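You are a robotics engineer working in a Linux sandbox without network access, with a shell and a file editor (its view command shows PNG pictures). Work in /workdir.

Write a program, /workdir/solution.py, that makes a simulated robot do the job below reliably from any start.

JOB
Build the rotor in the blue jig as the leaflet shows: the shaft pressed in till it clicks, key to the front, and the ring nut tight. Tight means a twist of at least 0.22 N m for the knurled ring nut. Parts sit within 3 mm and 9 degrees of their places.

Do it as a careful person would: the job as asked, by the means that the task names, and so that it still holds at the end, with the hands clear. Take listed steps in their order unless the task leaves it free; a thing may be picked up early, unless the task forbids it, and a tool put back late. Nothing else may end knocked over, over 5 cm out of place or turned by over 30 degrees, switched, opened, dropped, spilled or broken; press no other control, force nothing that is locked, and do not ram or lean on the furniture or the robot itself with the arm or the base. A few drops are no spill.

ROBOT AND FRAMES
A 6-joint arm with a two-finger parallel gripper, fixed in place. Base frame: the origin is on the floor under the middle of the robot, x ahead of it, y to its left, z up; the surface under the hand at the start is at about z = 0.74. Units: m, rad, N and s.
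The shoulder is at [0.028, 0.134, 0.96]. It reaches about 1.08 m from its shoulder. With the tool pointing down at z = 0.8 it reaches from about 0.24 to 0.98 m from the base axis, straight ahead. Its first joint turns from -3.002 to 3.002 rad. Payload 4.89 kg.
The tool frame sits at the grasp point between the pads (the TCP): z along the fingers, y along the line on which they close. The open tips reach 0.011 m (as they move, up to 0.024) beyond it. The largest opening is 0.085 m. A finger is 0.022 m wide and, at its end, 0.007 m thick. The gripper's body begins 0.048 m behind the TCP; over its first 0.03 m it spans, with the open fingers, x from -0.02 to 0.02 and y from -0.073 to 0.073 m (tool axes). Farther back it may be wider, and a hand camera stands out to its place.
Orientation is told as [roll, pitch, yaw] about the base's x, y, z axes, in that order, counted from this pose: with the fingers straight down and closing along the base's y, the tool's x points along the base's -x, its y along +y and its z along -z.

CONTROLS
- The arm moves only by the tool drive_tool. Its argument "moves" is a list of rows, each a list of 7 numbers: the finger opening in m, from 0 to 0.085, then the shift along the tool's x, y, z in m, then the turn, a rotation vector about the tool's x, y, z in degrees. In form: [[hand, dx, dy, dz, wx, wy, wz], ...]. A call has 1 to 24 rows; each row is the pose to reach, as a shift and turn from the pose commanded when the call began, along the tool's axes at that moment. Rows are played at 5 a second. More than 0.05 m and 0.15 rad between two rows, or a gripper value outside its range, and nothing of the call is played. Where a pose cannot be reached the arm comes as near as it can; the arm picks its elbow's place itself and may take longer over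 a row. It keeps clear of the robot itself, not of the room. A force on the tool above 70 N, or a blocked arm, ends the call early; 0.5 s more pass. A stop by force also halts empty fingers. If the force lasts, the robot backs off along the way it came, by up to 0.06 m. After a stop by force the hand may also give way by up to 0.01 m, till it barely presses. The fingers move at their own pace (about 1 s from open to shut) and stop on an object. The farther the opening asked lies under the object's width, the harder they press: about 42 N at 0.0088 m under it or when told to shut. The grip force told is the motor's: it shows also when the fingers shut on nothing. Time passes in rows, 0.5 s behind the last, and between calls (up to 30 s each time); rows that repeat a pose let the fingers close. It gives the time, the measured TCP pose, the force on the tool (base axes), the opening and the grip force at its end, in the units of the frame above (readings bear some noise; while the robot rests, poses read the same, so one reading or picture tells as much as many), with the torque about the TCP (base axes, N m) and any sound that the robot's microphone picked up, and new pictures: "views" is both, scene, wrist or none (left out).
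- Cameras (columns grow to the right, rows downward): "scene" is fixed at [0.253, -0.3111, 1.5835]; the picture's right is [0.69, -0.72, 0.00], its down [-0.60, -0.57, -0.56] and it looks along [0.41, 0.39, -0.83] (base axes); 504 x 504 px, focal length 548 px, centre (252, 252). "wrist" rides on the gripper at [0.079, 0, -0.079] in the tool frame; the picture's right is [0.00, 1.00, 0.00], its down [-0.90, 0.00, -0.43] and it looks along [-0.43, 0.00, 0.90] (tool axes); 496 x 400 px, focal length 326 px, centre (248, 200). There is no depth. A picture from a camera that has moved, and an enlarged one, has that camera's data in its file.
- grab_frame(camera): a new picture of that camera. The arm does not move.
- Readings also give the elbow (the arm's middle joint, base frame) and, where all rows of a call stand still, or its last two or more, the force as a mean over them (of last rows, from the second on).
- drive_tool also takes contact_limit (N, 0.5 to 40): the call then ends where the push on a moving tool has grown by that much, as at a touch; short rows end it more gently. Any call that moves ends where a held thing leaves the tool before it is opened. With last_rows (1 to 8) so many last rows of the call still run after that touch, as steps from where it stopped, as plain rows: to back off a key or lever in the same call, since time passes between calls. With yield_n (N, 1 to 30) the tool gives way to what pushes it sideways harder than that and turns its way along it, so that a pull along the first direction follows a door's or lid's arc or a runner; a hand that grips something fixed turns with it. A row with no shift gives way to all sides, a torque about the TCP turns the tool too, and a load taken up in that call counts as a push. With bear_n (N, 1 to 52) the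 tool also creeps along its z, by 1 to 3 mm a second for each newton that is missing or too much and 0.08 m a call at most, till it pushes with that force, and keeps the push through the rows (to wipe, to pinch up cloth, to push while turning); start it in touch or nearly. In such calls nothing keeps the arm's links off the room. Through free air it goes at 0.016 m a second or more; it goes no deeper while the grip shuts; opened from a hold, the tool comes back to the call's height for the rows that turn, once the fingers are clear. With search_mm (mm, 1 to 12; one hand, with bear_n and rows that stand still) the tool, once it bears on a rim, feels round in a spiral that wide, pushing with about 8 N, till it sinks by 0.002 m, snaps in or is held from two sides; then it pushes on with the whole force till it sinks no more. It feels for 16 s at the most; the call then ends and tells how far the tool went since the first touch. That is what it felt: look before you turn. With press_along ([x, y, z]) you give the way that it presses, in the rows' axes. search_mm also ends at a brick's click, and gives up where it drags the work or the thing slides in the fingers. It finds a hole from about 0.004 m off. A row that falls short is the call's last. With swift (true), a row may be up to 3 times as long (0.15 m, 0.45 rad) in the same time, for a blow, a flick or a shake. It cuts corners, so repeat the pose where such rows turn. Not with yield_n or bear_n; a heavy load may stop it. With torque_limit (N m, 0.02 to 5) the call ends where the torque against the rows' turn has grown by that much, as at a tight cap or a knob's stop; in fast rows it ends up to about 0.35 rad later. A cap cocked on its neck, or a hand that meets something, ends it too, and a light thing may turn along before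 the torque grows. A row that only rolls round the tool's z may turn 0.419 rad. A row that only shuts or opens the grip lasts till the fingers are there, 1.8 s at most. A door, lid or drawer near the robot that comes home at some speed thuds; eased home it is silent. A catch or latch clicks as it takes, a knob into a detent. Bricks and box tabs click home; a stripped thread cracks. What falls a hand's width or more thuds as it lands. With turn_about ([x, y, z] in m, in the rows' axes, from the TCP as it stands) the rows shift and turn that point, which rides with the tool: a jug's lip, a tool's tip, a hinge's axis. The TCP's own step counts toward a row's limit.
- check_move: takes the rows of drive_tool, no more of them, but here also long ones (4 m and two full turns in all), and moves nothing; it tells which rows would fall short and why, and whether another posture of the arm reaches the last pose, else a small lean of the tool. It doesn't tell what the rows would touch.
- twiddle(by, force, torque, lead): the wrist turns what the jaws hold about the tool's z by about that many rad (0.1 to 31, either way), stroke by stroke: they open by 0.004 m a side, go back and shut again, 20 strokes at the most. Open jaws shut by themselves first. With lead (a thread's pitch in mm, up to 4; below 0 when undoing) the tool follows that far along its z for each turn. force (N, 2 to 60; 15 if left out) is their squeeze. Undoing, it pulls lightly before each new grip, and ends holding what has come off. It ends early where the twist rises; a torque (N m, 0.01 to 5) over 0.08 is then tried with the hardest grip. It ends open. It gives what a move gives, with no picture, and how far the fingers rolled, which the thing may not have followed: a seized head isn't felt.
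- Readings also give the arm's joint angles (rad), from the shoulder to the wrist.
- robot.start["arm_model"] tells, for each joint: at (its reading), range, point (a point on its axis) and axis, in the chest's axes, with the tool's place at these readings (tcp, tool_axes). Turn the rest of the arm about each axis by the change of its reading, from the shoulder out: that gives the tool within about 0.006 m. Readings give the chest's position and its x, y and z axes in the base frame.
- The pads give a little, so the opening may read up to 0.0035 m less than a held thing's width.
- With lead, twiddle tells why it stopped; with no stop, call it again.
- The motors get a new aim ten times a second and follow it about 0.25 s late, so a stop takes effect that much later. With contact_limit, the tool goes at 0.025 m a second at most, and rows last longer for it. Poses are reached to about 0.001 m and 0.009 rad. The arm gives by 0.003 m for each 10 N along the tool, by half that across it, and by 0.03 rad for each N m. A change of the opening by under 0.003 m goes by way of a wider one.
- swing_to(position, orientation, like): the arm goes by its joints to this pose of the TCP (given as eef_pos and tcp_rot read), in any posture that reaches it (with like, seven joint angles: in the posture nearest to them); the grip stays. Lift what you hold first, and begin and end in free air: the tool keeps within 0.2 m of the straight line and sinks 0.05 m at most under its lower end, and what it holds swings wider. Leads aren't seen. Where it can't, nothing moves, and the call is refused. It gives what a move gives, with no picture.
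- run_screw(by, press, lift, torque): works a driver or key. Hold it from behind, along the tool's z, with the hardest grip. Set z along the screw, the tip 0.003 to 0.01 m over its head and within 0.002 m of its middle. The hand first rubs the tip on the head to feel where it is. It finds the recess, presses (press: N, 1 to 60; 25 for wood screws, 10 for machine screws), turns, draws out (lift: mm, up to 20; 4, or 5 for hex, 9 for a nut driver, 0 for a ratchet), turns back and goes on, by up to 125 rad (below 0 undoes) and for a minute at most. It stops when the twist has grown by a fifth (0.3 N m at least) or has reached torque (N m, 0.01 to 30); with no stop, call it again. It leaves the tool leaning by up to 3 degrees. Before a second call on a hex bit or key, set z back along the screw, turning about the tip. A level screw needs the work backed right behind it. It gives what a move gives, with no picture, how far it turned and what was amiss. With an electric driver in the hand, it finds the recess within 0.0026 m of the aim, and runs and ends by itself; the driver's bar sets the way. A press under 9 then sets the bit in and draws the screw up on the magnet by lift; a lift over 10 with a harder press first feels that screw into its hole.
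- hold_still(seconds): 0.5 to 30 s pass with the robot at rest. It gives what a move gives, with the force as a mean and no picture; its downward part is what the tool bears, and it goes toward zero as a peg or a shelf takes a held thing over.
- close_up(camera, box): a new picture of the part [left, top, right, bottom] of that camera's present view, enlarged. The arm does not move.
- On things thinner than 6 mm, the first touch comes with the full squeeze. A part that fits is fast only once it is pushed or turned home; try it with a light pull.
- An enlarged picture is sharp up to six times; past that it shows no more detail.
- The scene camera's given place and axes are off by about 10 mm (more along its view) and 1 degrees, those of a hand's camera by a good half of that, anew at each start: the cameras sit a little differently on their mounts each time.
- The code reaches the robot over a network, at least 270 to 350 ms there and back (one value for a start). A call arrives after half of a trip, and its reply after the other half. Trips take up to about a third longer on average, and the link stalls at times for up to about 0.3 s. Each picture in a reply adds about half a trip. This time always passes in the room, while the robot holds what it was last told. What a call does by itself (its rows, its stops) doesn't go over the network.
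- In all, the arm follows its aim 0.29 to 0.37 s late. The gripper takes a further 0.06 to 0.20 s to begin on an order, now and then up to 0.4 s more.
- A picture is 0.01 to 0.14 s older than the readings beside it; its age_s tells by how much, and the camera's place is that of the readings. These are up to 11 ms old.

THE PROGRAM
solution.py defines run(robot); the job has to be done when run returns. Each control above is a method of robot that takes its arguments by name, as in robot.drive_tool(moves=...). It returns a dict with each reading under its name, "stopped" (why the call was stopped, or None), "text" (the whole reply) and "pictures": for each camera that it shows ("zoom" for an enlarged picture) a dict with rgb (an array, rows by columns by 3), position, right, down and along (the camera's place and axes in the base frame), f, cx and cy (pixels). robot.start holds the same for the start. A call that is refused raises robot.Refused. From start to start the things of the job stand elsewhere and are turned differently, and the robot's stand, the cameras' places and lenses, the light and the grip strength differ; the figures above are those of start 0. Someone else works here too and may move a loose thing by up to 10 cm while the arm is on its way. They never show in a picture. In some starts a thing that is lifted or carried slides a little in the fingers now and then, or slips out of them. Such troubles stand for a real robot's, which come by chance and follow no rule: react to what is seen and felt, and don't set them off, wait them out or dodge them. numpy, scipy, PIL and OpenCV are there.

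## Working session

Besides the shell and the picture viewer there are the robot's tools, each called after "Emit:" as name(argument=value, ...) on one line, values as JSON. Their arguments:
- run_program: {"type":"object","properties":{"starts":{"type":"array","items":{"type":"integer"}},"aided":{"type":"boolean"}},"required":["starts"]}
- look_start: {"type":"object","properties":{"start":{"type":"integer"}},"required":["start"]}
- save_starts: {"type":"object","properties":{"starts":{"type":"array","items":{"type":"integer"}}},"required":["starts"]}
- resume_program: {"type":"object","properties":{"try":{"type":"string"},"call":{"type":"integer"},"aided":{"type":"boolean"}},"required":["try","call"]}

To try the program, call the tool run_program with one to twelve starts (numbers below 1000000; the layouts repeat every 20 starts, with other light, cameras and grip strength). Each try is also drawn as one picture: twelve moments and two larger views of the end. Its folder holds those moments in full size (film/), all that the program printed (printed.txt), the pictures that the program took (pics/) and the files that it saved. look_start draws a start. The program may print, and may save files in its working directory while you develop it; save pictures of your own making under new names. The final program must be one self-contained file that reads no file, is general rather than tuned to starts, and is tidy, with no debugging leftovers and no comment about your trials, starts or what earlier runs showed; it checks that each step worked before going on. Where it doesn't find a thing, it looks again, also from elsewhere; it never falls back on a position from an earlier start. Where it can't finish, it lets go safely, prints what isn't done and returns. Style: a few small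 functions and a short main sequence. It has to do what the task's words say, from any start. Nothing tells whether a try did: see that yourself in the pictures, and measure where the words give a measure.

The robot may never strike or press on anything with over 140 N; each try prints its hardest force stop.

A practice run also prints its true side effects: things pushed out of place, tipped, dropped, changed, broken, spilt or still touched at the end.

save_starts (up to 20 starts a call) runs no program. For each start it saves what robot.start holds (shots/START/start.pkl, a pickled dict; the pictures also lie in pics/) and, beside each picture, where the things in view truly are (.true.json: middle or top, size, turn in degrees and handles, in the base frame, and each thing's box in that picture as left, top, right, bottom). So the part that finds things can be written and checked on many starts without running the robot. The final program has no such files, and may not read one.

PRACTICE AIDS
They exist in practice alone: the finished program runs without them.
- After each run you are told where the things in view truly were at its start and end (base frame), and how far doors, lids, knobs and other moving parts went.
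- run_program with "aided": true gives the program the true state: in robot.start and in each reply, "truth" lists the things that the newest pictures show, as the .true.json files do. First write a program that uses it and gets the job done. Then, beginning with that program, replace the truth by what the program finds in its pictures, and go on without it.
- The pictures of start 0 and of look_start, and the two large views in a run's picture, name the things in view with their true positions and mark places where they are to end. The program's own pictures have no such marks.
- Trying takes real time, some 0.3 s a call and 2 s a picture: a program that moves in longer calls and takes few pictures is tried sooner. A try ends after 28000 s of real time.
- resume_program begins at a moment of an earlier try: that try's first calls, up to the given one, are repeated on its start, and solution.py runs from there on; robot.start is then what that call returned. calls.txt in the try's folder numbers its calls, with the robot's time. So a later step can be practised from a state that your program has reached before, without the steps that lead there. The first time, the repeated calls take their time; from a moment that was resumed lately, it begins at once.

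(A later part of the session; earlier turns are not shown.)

```bash
cd /workdir && md5sum solution.py /tmp/final_v9.py runs/039_start105/solution.py; ls; ls harness; diff -r src src_v9; wc -l src/*
```

```text
a7b2c1ec339d690fdd304f10fb8396cd  solution.py
a7b2c1ec339d690fdd304f10fb8396cd  /tmp/final_v9.py
a7b2c1ec339d690fdd304f10fb8396cd  runs/039_start105/solution.py
__pycache__
base.py
build.sh
caught_rows.pkl
dev.py
harness
ins.py
lg.sh
log.txt
mont.py
pics
runs
shots
solution.py
src
src_v1
src_v2
src_v3
src_v3b
src_v4a
src_v4b
src_v5
src_v6
src_v7
src_v8
src_v9
stand_rows.pkl
start0
sumlog.sh
t1.py
t2.py
t20.py
t21.py
t22.py
t23.py
t24.py
t25.py
t26.py
t27.py
t28.py
t29.py
t3.py
t30.py
t31.py
t32.py
t4.py
t40.py
t41.py
t42.py
t43.py
t44.py
t45.py
t46.py
t47.py
t48.py
t49.py
t5.py
t50.py
t51.py
t52.py
t53.py
t54.py
t55.py
t56.py
t57.py
t58.py
t59.py
t60.py
t61.py
t62.py
t63.py
t64.py
t65.py
t66.py
t67.py
t70.py
t71.py
t72.py
t73.py
t74.py
t75.py
t76.py
t77.py
t78.py
t79.py
t80.py
t81.py
t82.py
t83.py
t84.py
t85.py
t86.py
t90.py
t91.py
t92.py
t93.py
t94.py
t95.py
t96.py
v
vis.py
collect.py
inject.py
inject2.py
inject3.py
inject4.py
inject5.py
nut.py
nut2.py
nut3.py
nut4.py
nut5.py
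recover.py
square.py
diff -r src/b_survey.py src_v9/b_survey.py
6c6
< HEIGHTS = {"jig": 0.011, "tray": 0.04, "stand": 0.026, RING.name: 0.008, PACK.name: 0.018,
---
> HEIGHTS = {"jig": 0.012, "tray": 0.04, "stand": 0.026, RING.name: 0.008, PACK.name: 0.018,
10c10
< def classify(short, long, tint):
---
> def classify(short, long, fill, tint):
23c23
<     if 0.05 < short and long < 0.067:
---
>     if 0.05 < short and long < 0.08 and fill < 0.84 and long < 1.3 * short:
56c56,57
<             kind = classify(*np.sort(size) * cell + cell, tint[blob])
---
>             fill = cv2.contourArea(outline) / max(size[0] * size[1], 1)
>             kind = classify(*np.sort(size) * cell + cell, fill, tint[blob])
58c59
<             log_blob(kind, (np.array(place) - cells) * cell + middle[:2], np.sort(size) * cell + cell, 0, tint[blob], light[blob])  # dbg
---
>             log_blob(kind, (np.array(place) - cells) * cell + middle[:2], np.sort(size) * cell + cell, fill, tint[blob], light[blob])  # dbg
diff -r src/d_cell.py src_v9/d_cell.py
52,53c52,53
<         rotor = [circle(r, self.stack / MM, 2 * r) for r in range(29, 5, -3)] + [circle(5, SHAFT_RISE / MM, 10)]
<         return np.vstack([points_of(self.things), self.walls, put(self.jig, np.vstack(rotor))[:, :3]])
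---
>         rotor = put(self.jig, np.vstack([circle(29, self.stack / MM, 24), circle(5, SHAFT_RISE / MM, 6)]))
>         return np.vstack([points_of(self.things), self.walls, rotor[:, :3]])
diff -r src/e_hold.py src_v9/e_hold.py
10d9
<     outline += [(x, y, PALM) for x in (-0.02, 0.02) for y in np.linspace(-0.04, 0.04, 9)]
73,74c72
<     foot = pose[2, 3] - shape.height - shape.length / 2 * np.sin(lean(pose))
<     obstacles = obstacles[(norm(inside, ord=3, axis=1) > 1) & (obstacles[:, 2] > foot + 0.003)]
---
>     obstacles = obstacles[norm(inside, ord=3, axis=1) > 1]
  356 src/a_core.py
   84 src/b_survey.py
  128 src/c_arm.py
  104 src/d_cell.py
   98 src/e_hold.py
  185 src/f_find.py
  300 src/g_job.py
   43 src/z_dbg.py
 1298 total
```

```bash
cd /workdir && cat build.sh && cat src/a_core.py src/b_survey.py
```

```text
#!/bin/bash
cd /workdir
if [ "$1" = final ]; then cat src/[a-y]_*.py | grep -v '# dbg$' > solution.py; else cat src/*.py > solution.py; fi
python3 -m py_compile solution.py
"""Build the rotor in the blue jig: shaft, end ring, two packs, four magnets, end ring, nut, bearing.

Every part is found with the hand camera by fitting its edges, measured again in the fingers,
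lowered under a force limit, and checked in a picture before the next one is fetched.
Poses are 4 x 4 matrices in the base frame. A part's own frame sits in the middle of its top face,
x toward its key; the hand's frame sits at the TCP, z up along the fingers, x away from the camera.
"""
import re
from collections import namedtuple
from contextlib import suppress
from copy import copy
from itertools import product

import cv2
import numpy as np
from numpy.linalg import inv, norm
from scipy.ndimage import gaussian_filter1d, label
from scipy.spatial import cKDTree
from scipy.spatial.transform import Rotation

MM = 0.001
DEG = np.pi / 180
ROUND = 1e-9
TABLE = 0.74
OPEN, PLAY = 0.085, 0.012
TIGHT, FIRM = 0.23, 0.35
THREAD_PITCH = 1.75
ATTEMPTS = 10
TOOL_AXES = np.diag([-1.0, 1.0, -1.0])


class Unfinished(Exception):
    """A step that could not be done."""


class Slipped(Exception):
    """The held part has left the fingers, which are open again."""


# ---------------------------------------------------------------- geometry

def at(x=0.0, y=0.0, z=0.0, roll=0.0, pitch=0.0, yaw=0.0):
    pose = np.eye(4)
    pose[:3, :3] = Rotation.from_euler("xyz", [roll, pitch, yaw]).as_matrix()
    pose[:3, 3] = x, y, z
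    return pose


def coords(pose):
    return np.r_[pose[:3, 3], Rotation.from_matrix(pose[:3, :3]).as_euler("xyz")]


def wrap(angle, period=2 * np.pi):
    return (angle + period / 2) % period - period / 2


def lean(pose):
    return np.arccos(np.clip(pose[2, 2], -1, 1))


def put(pose, edges):
    """Edges are rows of a point and its tangent; this moves them by a pose."""
    return np.hstack([edges[:, :3] @ pose[:3, :3].T + pose[:3, 3], edges[:, 3:] @ pose[:3, :3].T])


def line(a, b, n):
    a, b = np.array(a) * MM, np.array(b) * MM
    points = a + (b - a) * np.linspace(0.1, 0.9, n)[:, None]
    return np.hstack([points, np.tile((b - a) / norm(b - a), (n, 1))])


def chain(corners, n):
    return np.vstack([line(a, b, n) for a, b in zip(corners, corners[1:])])


def rectangle(x0, x1, half, z, n):
    return chain([(x0, -half, z), (x1, -half, z), (x1, half, z), (x0, half, z), (x0, -half, z)], n)


def circle(radius, z, n, start=0, end=360):
    t = (start + (np.arange(n) + 0.5) / n * (end - start)) * DEG
    return np.c_[radius * MM * np.cos(t), radius * MM * np.sin(t), z * MM + 0 * t, -np.sin(t), np.cos(t), 0 * t]


def fixed(*edges):
    """A model is a function from the eye, a point in its own frame, to the edges that show from there."""
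    return lambda eye: np.vstack(edges)


def hull(corners):
    """The model of a convex body: its outline."""
    def outline(eye):
        sight = eye / MM - corners.mean(0)
        seen = Rotation.align_vectors([[0, 0, 1]], [sight])[0].apply(corners - eye / MM)
        seen = np.float32(seen[:, :2] / seen[:, 2:] * norm(sight))
        ring = cv2.convexHull(seen, returnPoints=False).ravel()
        return np.vstack([line(corners[a], corners[b], int(norm(seen[a] - seen[b])))
                          for a, b in zip(ring, np.roll(ring, 1))])
    return outline


def lathed(*edges):
    """The model of a round body: edges whose x is turned toward the eye."""
    return lambda eye: put(at(yaw=np.arctan2(eye[1], eye[0])), np.vstack(edges))


# ---------------------------------------------------------------- the parts (edge models in mm)

KEYED_DISC = np.vstack([circle(28.25, 0, 40), circle(7.15, 0, 22, 30, 330),
                        chain([(6.5, -2.95, 0), (9.72, -2.95, 0), (9.72, 2.95, 0), (6.5, 2.95, 0)], 5)])
SLOT_EDGES = rectangle(-2.84, 2.84, 9.32, 0, 4)
SLOTS = [at(yaw=a * DEG) @ at(0.02096) for a in (-135, 135, -45, 45)]
JIG_EDGES = np.vstack(
    [put(at(z=-0.0276), rectangle(26, 42, 30, 0, 10)), circle(22, 0, 36), circle(7.2, 0, 16, 52, 308),
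     line((4.7, -5.4, 0), (4.7, 5.4, 0), 6)]
    + [put(at(x, y), circle(2.2, -25, 8)) for x in (-0.032, 0.032) for y in (-0.052, 0.052)])
JIG_HEIGHT, STAND_HEIGHT, TRAY_FLOOR = 0.038, 0.0265, 0.004
COLLAR, SHAFT_RISE = 0.006, 0.0911
MAGNET_BLOCK = hull(np.array([(i * (2.5 - inset), j * (9 - inset), z) for i in (-1, 1) for j in (-1, 1)
                              for inset, z in ((1, 0), (0, -2), (0, -33), (1, -35))]))


def flanks(radius, top, bottom, n):
    return np.vstack([line((0, y, top), (0, y, bottom), n) for y in (-radius, radius)])


SHAFT_ROUNDS = np.vstack([flanks(7, -40, -72, 8), flanks(5, -5, -22, 3), circle(3.6, 0, 16),
                          circle(12, -85.1, 22, -110, 110), circle(12, -91.1, 16, -80, 80)])
SHAFT_SIDE = lathed(flanks(7, -36, -85, 20), flanks(5, -3, -22, 8), flanks(7, -93, -110, 7), circle(3.6, 0, 5, -60, 60),
                    *[circle(r, z, 8, -70, 70) for r, z in ((12, -85.1), (12, -91.1), (6.5, -111))])


def shaft_edges(eye):
    """The model of the upright shaft; its key shows from the front only."""
    side = np.arctan2(eye[1], eye[0])
    key = [line((9.25, -2.65, -85.1), (9.25, 2.65, -85.1), 5)]
    for s in (-1, 1):
        x = 6.5 if s * side > 17 * DEG else 9.25
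        key.append(line((x, s * 2.65, -87), (x, s * 2.65, -40), 16))
    return np.vstack([put(at(yaw=side), SHAFT_ROUNDS)] + key * bool(abs(side) < 90 * DEG))


def plain(rgb):
    return rgb


def brightened(rgb):
    return 16 * np.sqrt(rgb)


def dimmed(rgb):
    return np.minimum(rgb, np.median(rgb, axis=(0, 1)))


def redness(rgb):
    return np.maximum(rgb[..., [0] * 3] - rgb[..., [1] * 3] + 100, 0)


# grip: how far the finger tips go below its top; period: the turn after which it fits again;
# frame: depth of the middle and radius of a close picture; slop: how far its real edges stray from the model;
# tipped: the turn that sets it upright if it lies otherwise
Part = namedtuple("Part", "name length width height grip period frame edges tone slop tipped",
                  defaults=(plain, 0.2 * MM, 90 * DEG))
JIG = Part("jig", 0.09, 0.13, JIG_HEIGHT, 0, 2 * np.pi, (0.015, 0.07), fixed(JIG_EDGES), slop=0)
SHAFT = Part("shaft", 0.010, 0.010, 0.111, 0.022, 2 * np.pi, (0.04, 0.042), shaft_edges)
RING = Part("end ring", 0.058, 0.058, 0.008, 0.0068, 2 * np.pi, (0, 0.034), fixed(KEYED_DISC))
PACK = Part("lamination pack", 0.058, 0.058, 0.018, 0.013, 2 * np.pi, (0, 0.034),
            fixed(KEYED_DISC, *[put(slot, SLOT_EDGES) for slot in SLOTS]))
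MAGNET = Part("magnet", 0.005, 0.018, 0.035, 0.014, np.pi, (0.015, 0.021), MAGNET_BLOCK, brightened, 0.25 * MM)
NUT = Part("ring nut", 0.034, 0.034, 0.013, 0.0115, ROUND, (0.005, 0.023),
           lathed(circle(6.6, 0, 24), circle(9.1, 0, 12, -80, 80), circle(16.6, -2, 47),
                  circle(16.6, -13, 17, -60, 60)), brightened, 0.4 * MM)
BEARING = Part("ball bearing", 0.026, 0.026, 0.008, 0.0068, ROUND, (0, 0.018),
               fixed(circle(11.1, 0, 40), circle(7.2, 0, 30)), redness)


def laid(part, length, width, height, period, edges, own):
    """The part as it lies after a fall, x toward the end that belongs on top; own is the frame of the edges."""
    return Part(part.name, length, width, height, min(height - MM, height / 2 + 0.006), period, part.frame,
                lambda eye: put(own, edges((inv(own) @ np.r_[eye, 1])[:3])), tipped=lean(own))


def on_rim(part, thickness):
    faces = np.vstack([circle(part.width / 2 / MM - 0.4, z / MM, 20) for z in (0, -thickness)])[:, :3] / MM
    return laid(part, thickness, part.width, part.width, np.pi, hull(faces),
                at(thickness / 2, 0, -part.width / 2, pitch=90 * DEG))


FLIPPED_NUT = NUT._replace(edges=lathed(circle(6.1, 0, 24), circle(16.6, 0, 47), circle(16.6, -11, 17, -60, 60)))
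# a fallen shaft rests on its collar and either its tip or its key
LYING_SHAFTS = [laid(SHAFT, 0.111, 0.015, height, 2 * np.pi, SHAFT_SIDE, at(z=-0.007, pitch=pitch * DEG) @ at(z=0.0555))
                for height, pitch in ((0.016, 95), (0.0172, 93))]
POSTURES = {
    SHAFT.name: [*LYING_SHAFTS, SHAFT],
    MAGNET.name: [laid(MAGNET, 0.035, 0.018, 0.005, np.pi, MAGNET_BLOCK, at(0.0175, 0, -0.0025, pitch=90 * DEG)),
                  laid(MAGNET, 0.035, 0.005, 0.018, np.pi, MAGNET_BLOCK, at(0.0175, 0, -0.009, 90 * DEG, 0, 90 * DEG)),
                  MAGNET],
    NUT.name: [NUT, FLIPPED_NUT, on_rim(NUT, 0.011)],
    **{part.name: [part, on_rim(part, part.height)] for part in (RING, PACK, BEARING)}}


def only(part, shows):
    """The part with just the edges for which shows(points, eye) holds."""
    return part._replace(edges=lambda eye: (edges := part.edges(eye))[shows(edges[:, :3], eye)])


def beside_shaft(points, eye):
    toward = eye[:2] / norm(eye[:2])
    return (points[:, :2] @ toward > 0) | (abs(points[:, :2] @ (toward[::-1] * (1, -1))) > 0.007)


MAGNET_IN_TRAY = only(MAGNET, lambda points, eye: points[:, 2] > -0.013)
MAGNET_IN_HAND = only(MAGNET, lambda points, eye: (points[:, 2] < -0.023)
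                      | (points[:, 2] > -0.003) & (abs(points[:, 1]) < 0.0075))
SLOT_RIM = MAGNET._replace(edges=fixed(rectangle(-2.84, 2.84, 9.32, 0, 8)), tone=plain, frame=(0, 0.015))


# ---------------------------------------------------------------- pictures and edge fitting

class View:
    """A picture with its camera; mount corrects the camera's given place and axes."""

    def __init__(self, picture, mount=np.zeros(6)):
        self.rgb = np.asarray(picture["rgb"], np.float32)
        self.f = picture["f"]
        self.centre = np.array([picture["cx"], picture["cy"]]) - 0.5
        u, _, vt = np.linalg.svd(np.array([picture["right"], picture["down"], picture["along"]]).T)
        self.given = at(*picture["position"])
        self.given[:3, :3] = u @ vt
        self.mounted(mount)

    def mounted(self, mount):
        pose = self.given @ at(*mount)
        self.eye, self.axes = pose[:3, 3], pose[:3, :3]
        return self

    def toned(self, tone):
        view = copy(self)
        view.rgb = tone(self.rgb)
        return view

    def eye_in(self, pose):
        return (self.eye - pose[:3, 3]) @ pose[:3, :3]

    def pixels(self, length, pose):
        """How many pixels, one at least, that length spans at the pose."""
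        return max(1, round(length * self.f / norm(self.eye - pose[:3, 3])))

    def project(self, points):
        q = (np.asarray(points) - self.eye) @ self.axes
        return q[..., :2] / np.maximum(q[..., 2:], 1e-3) * self.f + self.centre

    def on_level(self, points, z):
        """Where the rays through these points meet the height z."""
        ray = points - self.eye
        return (self.eye + ray * (z - self.eye[2]) / ray[..., 2:])[..., :2]

    def sample(self, pixels, border=cv2.BORDER_REPLICATE):
        pixels = pixels.astype(np.float32)
        return cv2.remap(self.rgb, pixels[..., 0], pixels[..., 1], cv2.INTER_LINEAR, borderMode=border)

    def plan(self, middle, cells, cell, border=cv2.BORDER_REPLICATE):
        """The picture as seen from straight above: columns along x, rows along y."""
        x, y = np.meshgrid(*[np.arange(-cells, cells + 1) * cell] * 2)
        return self.sample(self.project(np.dstack([x, y, 0 * x]) + middle), border)


def edge_scores(view, part, guesses, n, cell):
    """For each guess, how well the part's edges lie on the picture's when it is shifted by up to n cells."""
    middle = guesses[0][:3, 3]
    outlines = []
    for guess in guesses:
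        edges = put(guess, part.edges(view.eye_in(guess)))
        points = view.on_level(edges[:, :3], middle[2])
        along = view.on_level(edges[:, :3] + 1e-4 * edges[:, 3:], middle[2]) - points
        bins = np.round(np.arctan2(along[:, 1], along[:, 0]) / (np.pi / 8)).astype(int) % 8
        outlines.append((np.round((points - middle[:2]) / cell).astype(int), bins))
    cells = n + max(abs(points).max() for points, _ in outlines) + 1
    plan = cv2.GaussianBlur(np.log(view.toned(part.tone).plan(middle, cells, cell) + 20), (0, 0), 1.0)
    gx, gy = cv2.Sobel(plan, -1, 1, 0) / 8, cv2.Sobel(plan, -1, 0, 1) / 8
    across = np.array([norm(np.cos(a) * gy - np.sin(a) * gx, axis=2) for a in np.arange(8) * np.pi / 8])
    strength = across ** 3 / (across.max(0) ** 2 + 1e-9) / (across.max(0) + 0.04)
    for points, bins in outlines:
        yield sum(strength[k, j - n:j + n + 1, i - n:i + n + 1] for (i, j), k in zip(points + cells, bins)) / len(bins)


def match(views, part, guesses, span, cell=0.4 * MM):
    """The guess, shifted level by up to span, that agrees best with the pictures; and its score."""
    n = int(span / cell)
    scores = map(sum, zip(*[edge_scores(view, part, guesses, n, cell) for view in views]))
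    score, guess = max(zip(scores, guesses), key=lambda pair: pair[0].max())
    j, i = np.unravel_index(score.argmax(), score.shape)
    return at((i - n) * cell, (j - n) * cell) @ guess, score[j, i]


def trace(view, edges, reach):
    """For each model point, the strongest picture edge within reach pixels: place, normal, found."""
    pixels = view.project(edges[:, :3])
    along = view.project(edges[:, :3] + 1e-4 * edges[:, 3:]) - pixels
    along /= norm(along, axis=1)[:, None] + 1e-12
    normal = along[:, ::-1] * [1, -1]
    steps = np.arange(-reach - 2, reach + 2.1, 0.5)
    ray = pixels[:, None] + steps[:, None] * normal[:, None]
    profile = np.mean([view.sample(ray + k * along[:, None]) for k in (-1.5, 0, 1.5)], axis=0)
    slope = 2 * norm(gaussian_filter1d(profile, 1.5, axis=1, order=1), axis=2)
    peaks = np.where(slope[:, 4:-4] >= np.maximum(slope[:, 3:-5], slope[:, 5:-3]), slope[:, 4:-4], 0)
    peak = peaks.argmax(1) + 4
    a, b, c = (slope[np.arange(len(edges)), peak + k] for k in (-1, 0, 1))
    inside = ((ray > 0) & (ray < np.array(view.rgb.shape[1::-1]) - 1)).all((1, 2))
    offset = steps[peak] + 0.25 * (a - c) / np.minimum(a - 2 * b + c, -1e-6)
    return pixels + normal * offset[:, None], normal, inside & (peaks.max(1) > 2.5)


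def misfit(scene, x, traces):
    return np.concatenate([((view.project(edges[:, :3]) - place) * normal).sum(1)[found]
                           for (view, edges), (place, normal, found) in zip(scene(x), traces)])


def solve(scene, x, spread, traces, tolerance):
    """One robust Gauss-Newton step for the parameters x of scene(x), a list of (view, edges)."""
    r = misfit(scene, x, traces)
    jacobian = np.array([(misfit(scene, x + 1e-3 * d, traces) - r) * 1e3 for d in np.diag(spread)]).T
    step = np.zeros(len(x))
    for k in range(8):
        weight = 1 / (1 + ((r + jacobian @ step) / (tolerance / (1.5 + k) + 0.2)) ** 2)
        step = -np.linalg.solve(jacobian.T * weight @ jacobian + np.eye(len(x)),
                                jacobian.T @ (weight * r) + x / spread)
    return x + step * spread


FIXED = 1e-6
LYING = np.array([5 * MM, 5 * MM, FIXED, FIXED, FIXED, 5 * DEG])
LEVEL = np.array([5 * MM, 5 * MM, 5 * MM, FIXED, FIXED, 5 * DEG])
FREE = np.array([5 * MM, 5 * MM, 5 * MM, 5 * DEG, 5 * DEG, 5 * DEG])
SAGGING = np.array([FIXED, 5 * MM, 5 * MM, FIXED, 5 * DEG, FIXED])


def locate(views, part, guesses, span, spread):
    """The pose of a part in the pictures, and the share of its edges that they bear out.

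    spread says how far it may shift and turn from the best guess, in level axes with y to the picture's right.
    """
    rough, _ = match(views, part, guesses, span)
    models = [(view.toned(part.tone), part.edges(view.eye_in(rough))) for view in views]
    axes = at(*rough[:3, 3], yaw=np.arctan2(-views[0].axes[0, 0], views[0].axes[1, 0]))
    slop = max(1, part.slop * views[0].f / norm(views[0].eye - rough[:3, 3]))

    def scene(x):
        return [(view, put(axes @ at(*x) @ inv(axes) @ rough, edges)) for view, edges in models]

    x = np.zeros(6)
    for reach in np.round(np.array([6, 4, 3, 2]) * slop):
        traces = [trace(view, edges, reach) for view, edges in scene(x)]
        x = solve(scene, x, spread, traces, reach)
    share = np.sum(abs(misfit(scene, x, traces)) < slop) / sum(len(edges) for _, edges in models)
    return axes @ at(*x) @ inv(axes) @ rough, share


# ---------------------------------------------------------------- what lies on the table

Thing = namedtuple("Thing", "kind place points")
HEIGHTS = {"jig": 0.011, "tray": 0.04, "stand": 0.026, RING.name: 0.008, PACK.name: 0.018,
           NUT.name: 0.013, BEARING.name: 0.008, "other": 0.025}


def classify(short, long, tint):
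    """A blob's kind from its size, and its pixels' tint against the table's."""
    warm, blue = tint.T
    if np.mean((blue > 0.35) & (warm < 0.25)) > 0.3 and 0.06 < short < 0.13 and 0.1 < long < 0.18:
        return "jig"
    if 0.14 < long < 0.26 and short < 0.08:
        return "tray"
    if np.mean(blue < -0.08) > 0.4 and 0.045 < short and long < 0.085:
        return RING.name
    if np.mean(warm > 0.8) > 0.12 and 0.016 < short and long < 0.045:
        return BEARING.name
    if 0.025 < short and long < 0.05:
        return NUT.name
    if 0.05 < short and long < 0.067:
        return PACK.name
    if 0.035 < short < 0.09 and long < 0.13:
        return "stand"
    return "other"


def things_in(view, cell=1.5 * MM):
    """The blobs that stand out from the green table, each with points (x, y, top) to keep clear of."""
    middle = np.r_[view.on_level(view.eye + view.axes[:, 2], TABLE + 0.008), TABLE + 0.008]
    cells = int(0.55 / cell)
    plan = view.plan(middle, cells, cell, cv2.BORDER_CONSTANT)
    seen = cv2.erode(np.uint8(plan.sum(2) > 0), np.ones((5, 5))) > 0
    red, green, blue = np.log(plan + 8).transpose(2, 0, 1)
    tint = np.dstack([red - green, blue - green])
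    table = seen & (tint[..., 0] < -0.12) & (tint[..., 1] < 0.08)
    if table.sum() < 1000:
        return []
    tint -= np.median(tint[table], axis=0)
    light = green - np.median(green[table])
    solid = np.uint8(~seen | (tint[..., 0] > 0.2) | (tint[..., 1] > 0.3) | (light < -1.1))
    solid = cv2.morphologyEx(solid, cv2.MORPH_OPEN, np.ones((2, 2)))
    _, labels, boxes, _ = cv2.connectedComponentsWithStats(solid)
    things = []
    for k in np.flatnonzero(boxes[1:, 4] * cell ** 2 > 50e-6) + 1:
        blob = labels == k
        outline = max(cv2.findContours(np.uint8(blob), cv2.RETR_EXTERNAL, cv2.CHAIN_APPROX_NONE)[0], key=len)
        place, size, _ = cv2.minAreaRect(outline)
        if (blob & ~seen).any():
            kind, bright = "wall", np.uint8(blob & seen & (light > 0.1))
            blob = cv2.morphologyEx(bright, cv2.MORPH_OPEN, np.ones((5, 5))) > 0
            heights = 0.02 + 3 * cell * cv2.distanceTransform(np.uint8(labels == k), cv2.DIST_L2, 3)
        else:
            kind = classify(*np.sort(size) * cell + cell, tint[blob])
            heights = np.full(blob.shape, HEIGHTS[kind])
            log_blob(kind, (np.array(place) - cells) * cell + middle[:2], np.sort(size) * cell + cell, 0, tint[blob], light[blob])  # dbg
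        j, i = np.nonzero(blob[::3, ::3])
        points = np.c_[(np.c_[i, j] * 3 - cells) * cell + middle[:2], TABLE + heights[3 * j, 3 * i]]
        things.append(Thing(kind, (np.array(place) - cells) * cell + middle[:2], points))
    return things


def merge(views):
    """The things of several views; of each, the sighting from most nearly above."""
    sightings = [(norm(thing.place - view.eye[:2]), thing) for view in views for thing in things_in(view)]
    things, walls = [], [np.zeros((0, 3))]
    for _, thing in sorted(sightings, key=lambda s: s[0]):
        if thing.kind == "wall":
            walls.append(thing.points)
        elif all(norm(t.place - thing.place) > 0.025 for t in things):
            things.append(thing)
    walls = np.vstack(walls)
    return things, walls[gaps(walls, points_of(things)) > 0.01]


def points_of(things):
    return np.vstack([np.zeros((0, 3))] + [thing.points for thing in things])


def gaps(points, others):
    """The level distance from each point to the nearest of the others."""
    return cKDTree(others[:, :2]).query(np.asarray(points)[..., :2])[0]
```

```bash
cd /workdir && cat src/c_arm.py src/d_cell.py src/e_hold.py
```

```text
# ---------------------------------------------------------------- the arm

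def tip_depth(opening):
    """How far the finger tips reach beyond the TCP at an opening."""
    return 0.057 * np.sqrt(1 - (opening / 0.114 - 0.103) ** 2) - 0.0328


def raised(pose, height):
    return at(z=max(height - pose[2, 3], 0)) @ pose


class Arm:
    """Drives the hand to absolute poses and takes pictures with the calibrated hand camera."""

    def __init__(self, robot):
        self.robot = robot
        self.opening = OPEN
        self.mount = np.zeros(6)
        self.bias = np.zeros(3)
        self.heard = ""
        self.taken_at, self.taken_width = None, OPEN
        self.read(robot.start)
        self.camera = inv(self.pose) @ View(robot.start["pictures"]["wrist"]).given

    def read(self, reply):
        self.reply = reply
        self.pose = at(*(reply["eef_pos"] + self.bias), *reply["tcp_rot"])
        self.width = reply["grip_width"]
        self.stopped = reply["stopped"] or ""
        self.heard += str(reply.get("heard", ""))
        log_reply(self)  # dbg

    def path(self, goals, step):
        """Poses in small steps through the goals; the yaw goes the way that unwinds the wrist."""
        joints, start, poses = self.reply["joint angles"], coords(self.pose), []
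        start[5] = joints[0] - joints[-1] + wrap(start[5] - joints[0] + joints[-1])
        for goal in map(coords, goals):
            n = int(max(norm((goal - start)[:3]), norm((goal - start)[3:]) / 2.7) / step) + 1
            poses += [at(*c) for c in np.linspace(start, goal, n + 1)[not poses:]]
            start = goal
        return poses

    def move(self, *goals, opening=None, step=0.045, rest=0, **guard):
        """Go straight from goal to goal; False if the move was stopped or fell short."""
        self.opening = self.opening if opening is None else float(np.clip(opening, 0, OPEN))
        start, poses = self.pose, self.path(goals, step) + [goals[-1]] * rest
        for leg in np.array_split(poses, (len(poses) + 23) // 24):
            rows = [TOOL_AXES @ np.c_[m[:3, 3], Rotation.from_matrix(m[:3, :3]).as_rotvec(degrees=True)]
                    for m in inv(start) @ leg]
            self.read(self.robot.drive_tool(moves=[[self.opening, *row.T.ravel().tolist()] for row in rows], **guard))
            start = leg[-1]
            dropped = "left the tool" in self.stopped
            if self.taken_at is not None and (dropped or abs(self.width - self.taken_width) > 0.006):
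                self.let_go()
                log("SLIPPED")  # dbg
                raise Slipped
            if dropped:
                return self.move(*goals, step=step, rest=rest, **guard)
            if self.stopped or norm((self.pose - start)[:3, 3]) > 0.02:
                return False
        return True

    def shift(self, x=0.0, y=0.0, z=0.0, yaw=0.0, **options):
        return self.move(at(x, y, z) @ self.pose @ at(yaw=yaw), **options)

    def grip(self, opening):
        self.shift(opening=opening, rest=1)

    def take(self, width):
        """Shut the fingers; if they do not stop at that width, open them again and return False."""
        self.taken_width = width
        self.grip(0)
        if abs(self.width - width) > 0.004:
            self.let_go()
            return False
        self.taken_at = self.pose
        return True

    def let_go(self):
        self.taken_at = None
        self.grip(self.taken_width + PLAY)

    def miss(self, goal, point=(0, 0, 0)):
        """The shift and turn that bring a point of the hand's frame to where goal has it."""
        return np.r_[((goal - self.pose) @ np.r_[point, 1])[:3], wrap(coords(goal)[5] - coords(self.pose)[5])]

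    def trim(self, goal, point):
        """Make up for the arm's small errors at that point."""
        for _ in range(4):
            x, y, _, yaw = self.miss(goal, point)
            if np.hypot(x, y) < 0.45 * MM and abs(yaw) < 0.7 * DEG:
                return
            self.shift(0.7 * x, 0.7 * y, yaw=yaw * (abs(yaw) > 0.5 * DEG))

    def travel(self, goal, height, opening=None):
        """Go to goal by way of a level at least at that height."""
        if self.pose[2, 3] < height - 0.02 and opening not in (None, self.opening):
            self.move(raised(self.pose, height))
        return self.move(raised(self.pose, height), raised(goal, height), goal, opening=opening)

    def look(self, point=None, radius=None):
        """A picture from the hand camera, enlarged to that radius round point if one is given."""
        if point is None:
            reply = self.robot.grab_frame(camera="wrist")
        else:
            whole = self.robot.start["pictures"]["wrist"]
            size = np.array(whole["rgb"].shape[1::-1])
            q = inv(self.pose @ self.camera @ at(*self.mount)) @ np.r_[point, 1]
            half = size / 2 * np.clip(whole["f"] * radius / q[2] / (size[1] / 2), 1 / 6, 0.95)
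            middle = np.clip(q[:2] / q[2] * whole["f"] + (whole["cx"], whole["cy"]), half, size - half)
            box = np.r_[middle - half, middle + half].round().astype(int).tolist()
            reply = self.robot.close_up(camera="wrist", box=box)
        view = View(reply["pictures"]["wrist" if point is None else "zoom"], self.mount)
        view.hand = view.given @ inv(self.camera)
        log_view(self, view, reply)  # dbg
        return view

    def look_at(self, part, pose, margin=0.003):
        depth, radius = part.frame
        return self.look((pose @ (0, 0, -depth, 1))[:3], radius + margin)

    def facing(self, point, distance, yaw=0.0, pitch=0.0, aside=(0, 0)):
        """The hand's pose from which the camera sees point at that distance, aside of the picture's middle."""
        turn = at(pitch=pitch, yaw=yaw)
        seen = turn @ self.camera @ np.r_[distance * np.r_[aside, 1], 1]
        return at(*(point - seen[:3])) @ turn


# ---------------------------------------------------------------- the table and the jig

TRAVEL = TABLE + 0.175
CARRY = TABLE + 0.205
SURVEY = TABLE + 0.44
PALM = 0.048
# distance, yaw and pitch of the hand camera, and the jig's place in its picture
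CALIBRATION_VIEWS = [(0.25, 0, 0, 0, 0), (0.25, 0, 22, 0.3, -0.25), (0.25, 0, -14, -0.3, -0.15),
                     (0.25, 80, 0, -0.3, -0.2), (0.14, 80, 0, 0, -0.05), (0.14, 0, 0, 0, -0.05),
                     (0.14, -80, 0, 0, -0.05), (0.25, -80, 0, 0.3, -0.2)]


class Cell:
    """The robot with what it knows of the table: the things on it, the jig and the stack's height."""

    def __init__(self, robot):
        self.arm = Arm(robot)
        self.take_in([View(robot.start["pictures"]["scene"])])
        jigs = self.places("jig")
        self.middle = jigs[0] if jigs else self.arm.pose[:2, 3] * (1.4, 0)
        self.jig = self.top = None
        self.stack = 0.0
        self.missed_grips = []

    def take_in(self, views):
        self.views = views
        self.things, self.walls = merge(views)
        log_things(self, views)  # dbg

    def survey(self, shift=0.0):
        """Look down on the table from three places, as steeply as the arm's reach allows."""
        arm, views = self.arm, []
        for side in np.array([1, 0, -1]) * (1 if arm.pose[1, 3] > self.middle[1] else -1):
            point = np.r_[self.middle + (0.02 + shift, 0.28 * side - 0.03), TABLE]
            for pitch in 25, 15, 5:
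                goal = arm.facing(point, SURVEY - TABLE, pitch=pitch * DEG)
                if arm.travel(goal, goal[2, 3], OPEN):
                    break
            views.append(arm.look())
        self.take_in(views)

    def places(self, kind):
        return [thing.place for thing in self.things if thing.kind == kind]

    def forget(self, place):
        self.things = [thing for thing in self.things if norm(thing.place - place) > 0.02]

    def obstacles(self):
        """Points (x, y, top) of everything that stands on the table."""
        rotor = [circle(r, self.stack / MM, 2 * r) for r in range(29, 5, -3)] + [circle(5, SHAFT_RISE / MM, 10)]
        return np.vstack([points_of(self.things), self.walls, put(self.jig, np.vstack(rotor))[:, :3]])


def calibrate(cell):
    """Find the jig, and from several views of it the true mounting of the hand camera."""
    arm = cell.arm
    for shift in 0, -0.1, 0.1:
        cell.survey(shift)
        if cell.places("jig"):
            break
    else:
        raise Unfinished("the blue jig was not found")
    jig = at(*cell.places("jig")[0], TABLE + JIG_HEIGHT)
    turns = np.arange(0, 360, 3) * DEG
    views, traces, hands = [], [], []
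    for distance, yaw, pitch, *aside in CALIBRATION_VIEWS:
        arm.move(arm.facing(jig[:3, 3] - (0, 0, 0.015), distance, yaw * DEG, pitch * DEG, aside), rest=3)
        view = arm.look_at(JIG, jig)
        guesses = [jig @ at(z=z * MM, yaw=a) for a in turns for z in (0, -5, 5, -10, 10)]
        pose, share = locate([view], JIG, guesses, 0.028, FREE)
        log_fit(view, JIG, pose, share, "jig view")  # dbg
        if share > 0.6:
            views.append(view)
            traces.append(trace(view, put(pose, JIG_EDGES), 2))
            hands.append(arm.pose)
            jig, turns = at(*pose[:2, 3], jig[2, 3], yaw=coords(pose)[5]), [0]
    if len(views) < len(CALIBRATION_VIEWS) - 2:
        raise Unfinished("the jig could not be measured")

    def scene(x):
        return [(view.mounted(x[:6]), put(jig @ at(*x[6:]), JIG_EDGES)) for view in views]

    spread = np.array([10 * MM] * 3 + [DEG] * 3 + [20 * MM, 20 * MM, 0.1 * MM, FIXED, FIXED, 5 * DEG])
    x = np.zeros(12)
    for tolerance in 200, 20, 4, 3:
        x = solve(scene, x, spread, traces, tolerance)
    arm.mount, cell.jig = x[:6], jig @ at(*x[6:])
    log(f"mount {x[:6]*1000} jig {fmt(cell.jig)} rms {misfit(scene, x, traces).std():.2f}")  # dbg
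    align_readings(arm, views, hands)
    cell.middle = cell.jig[:2, 3]
    cell.take_in([view.mounted(arm.mount) for view in cell.views])


def align_readings(arm, views, hands):
    """Fix the camera's given place on the hand, and the offset between its frame and the TCP readings."""
    lhs = np.vstack([np.c_[hand[:3, :3], np.eye(3)] for hand in hands] + [np.diag([0, 0, 0, 0.3, 0.3, 100])[3:]])
    rhs = np.concatenate([view.given[:3, 3] - hand[:3, 3] for view, hand in zip(views, hands)] + [np.zeros(3)])
    arm.camera[:3, 3], arm.bias = np.linalg.lstsq(lhs, rhs, rcond=None)[0].reshape(2, 3)
    turns = [hand[:3, :3].T @ view.given[:3, :3] for view, hand in zip(views, hands)]
    arm.camera[:3, :3] = Rotation.from_matrix(turns).mean().as_matrix()
    log(f"camera {fmt(arm.camera)} bias {arm.bias*1000} res {1000*(lhs@np.r_[arm.camera[:3,3],arm.bias]-rhs).std():.2f}")  # dbg
    arm.read(arm.reply)


# ---------------------------------------------------------------- taking hold and setting down

def clearance(hand, opening, obstacles):
    """The level gap between the hand at this pose and whatever stands as high round it."""
    tip, half = -tip_depth(opening), opening / 2
    outline = [(x, s * y, z) for s in (-1, 1) for x in (-0.011, 0, 0.011) for y, z in (
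        (half, tip), (half + 0.008, tip), (half + 0.015, tip + 0.02), (half + 0.03, tip + 0.04), (0.075, PALM))]
    outline += [(x, y, PALM) for x in (-0.02, 0.02) for y in np.linspace(-0.04, 0.04, 9)]
    outline += [(x, y, 0.055) for x in (-0.06, -0.11) for y in (-0.03, 0, 0.03)]
    outline = np.array(outline) @ hand[:3, :3].T + hand[:3, 3]
    points = obstacles[norm(obstacles[:, :2] - hand[:2, 3], axis=1) < 0.15]
    distances = norm(outline[:, None, :2] - points[:, :2], axis=2)
    return min(distances[outline[:, 2:] < points[:, 2] + 0.004].min(initial=0.015), 10 * (outline[:, 2].min() - TABLE))


def from_above(part, pose):
    """The hand's pose for a plain grip across the part's width."""
    return pose @ at(z=tip_depth(part.width - 0.002) - part.grip)


def lower(arm, hand, opening=None):
    """Come down to this pose of the hand, at last in the plane of the pads, or till something is touched."""
    near = at(*0.025 * ((0, 0, 1) - hand[2, 1] * hand[:3, 1])) @ hand
    arm.travel(raised(near, CARRY), CARRY, opening)
    if arm.move(near, step=0.008, contact_limit=6):
        arm.move(hand, step=0.002, contact_limit=4)


def set_down(arm, hand):
    lower(arm, at(z=-0.004) @ hand)
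    arm.let_go()


def move_over(arm, width, start, end):
    """Take a thing of that width at one pose of the hand and set it down at another; False if it was missed."""
    lower(arm, start, width + PLAY)
    if not arm.take(width):
        return False
    set_down(arm, end @ inv(start) @ arm.pose)
    return True


# ---------------------------------------------------------------- setting a fallen part upright

def free_spot(cell):
    """The most open place in front of the jig; its x points sideways, away from the robot's middle."""
    spots = cell.middle + [(x, y) for x in (-0.15, -0.17) for y in np.arange(-0.3, 0.31, 0.02)]
    room = np.minimum(gaps(spots * (1, 0.55), cell.obstacles() * (1, 0.55, 1)), 0.08)
    spot = spots[np.argmax(room - 0.02 * abs(spots - cell.middle)[:, 1])]
    return at(*spot, TABLE, yaw=np.copysign(90 * DEG, spot[1]))


def transfers(shape, pose, spot):
    """The ways to take the part and lay it level along the spot's x: width, and the hand's first and last pose."""
    oblong = shape.length != shape.width
    slides = (0, -0.016, 0.016, -0.047, 0.047) if shape in LYING_SHAFTS else (0, -0.007, 0.007)
    for angle, slide in product(range(0, 360, 90 if oblong else 10), slides):
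        across = shape._replace(width=shape.length) if angle % 180 else shape
        yaw = oblong * wrap(coords(spot)[5] + angle * DEG, shape.period)
        grip = at(yaw=angle * DEG) @ at(slide)
        start = from_above(across, pose @ grip)
        end = from_above(across, at(*spot[:2, 3], TABLE + shape.height, yaw=yaw) @ at(slide))
        if across.width < 0.07 and grip[0, 3] < 0.02 and max(abs(coords(start)[5]), abs(yaw)) < 120 * DEG:
            yield across.width, start, end


def relocate(cell, shape, pose, spot):
    """Move the part to the spot, by the roomiest grip that has not missed before; where it lies then."""
    obstacles = cell.obstacles()
    inside = (obstacles[:, :2] - pose[:2, 3]) @ pose[:2, :2] / (np.array([shape.length, shape.width]) / 2 + 0.005)
    foot = pose[2, 3] - shape.height - shape.length / 2 * np.sin(lean(pose))
    obstacles = obstacles[(norm(inside, ord=3, axis=1) > 1) & (obstacles[:, 2] > foot + 0.003)]

    def merit(transfer):
        width, start, _ = transfer
        misses = sum(abs(start[:3, 0] @ grip[:3, 0]) > 0.8 and norm((start - grip)[:3, 3]) < 0.005
                     for grip in cell.missed_grips)
        return (clearance(start, width + PLAY, obstacles) - 0.02 * misses - 0.001 * coords(start)[5] ** 2
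                - 0.1 * abs(width - shape.width) - 0.033 * abs((inv(start) @ pose)[0, 3]) ** 0.5)

    width, start, end = max(transfers(shape, pose, spot), key=merit)
    log("relocate", round(merit((width, start, end)), 4), width, fmt(start), fmt(end))  # dbg
    if move_over(cell.arm, width, start, end):
        return spot[:2, 3]
    log("MISSED")  # dbg
    cell.missed_grips.append(start)
    return pose[:2, 3]


def turn_up(cell, shape, pose, spot):
    """Give the part a quarter turn that brings its x end to the top, with a corner of the slanted pads."""
    corner = at(max(0.013, 0.45 * shape.length) - shape.length / 2, 0, max(MM, shape.height / 2 - 0.015) - shape.height)
    grip = corner @ at(pitch=shape.tipped - 30 * DEG) @ at(-0.011, 0, tip_depth(shape.width - 0.002))
    upright = spot @ at(z=shape.length / 2, pitch=-shape.tipped) @ at(z=shape.height / 2)
    log("turn up", fmt(pose @ grip), fmt(upright @ grip))  # dbg
    move_over(cell.arm, shape.width, pose @ grip, upright @ grip)
```

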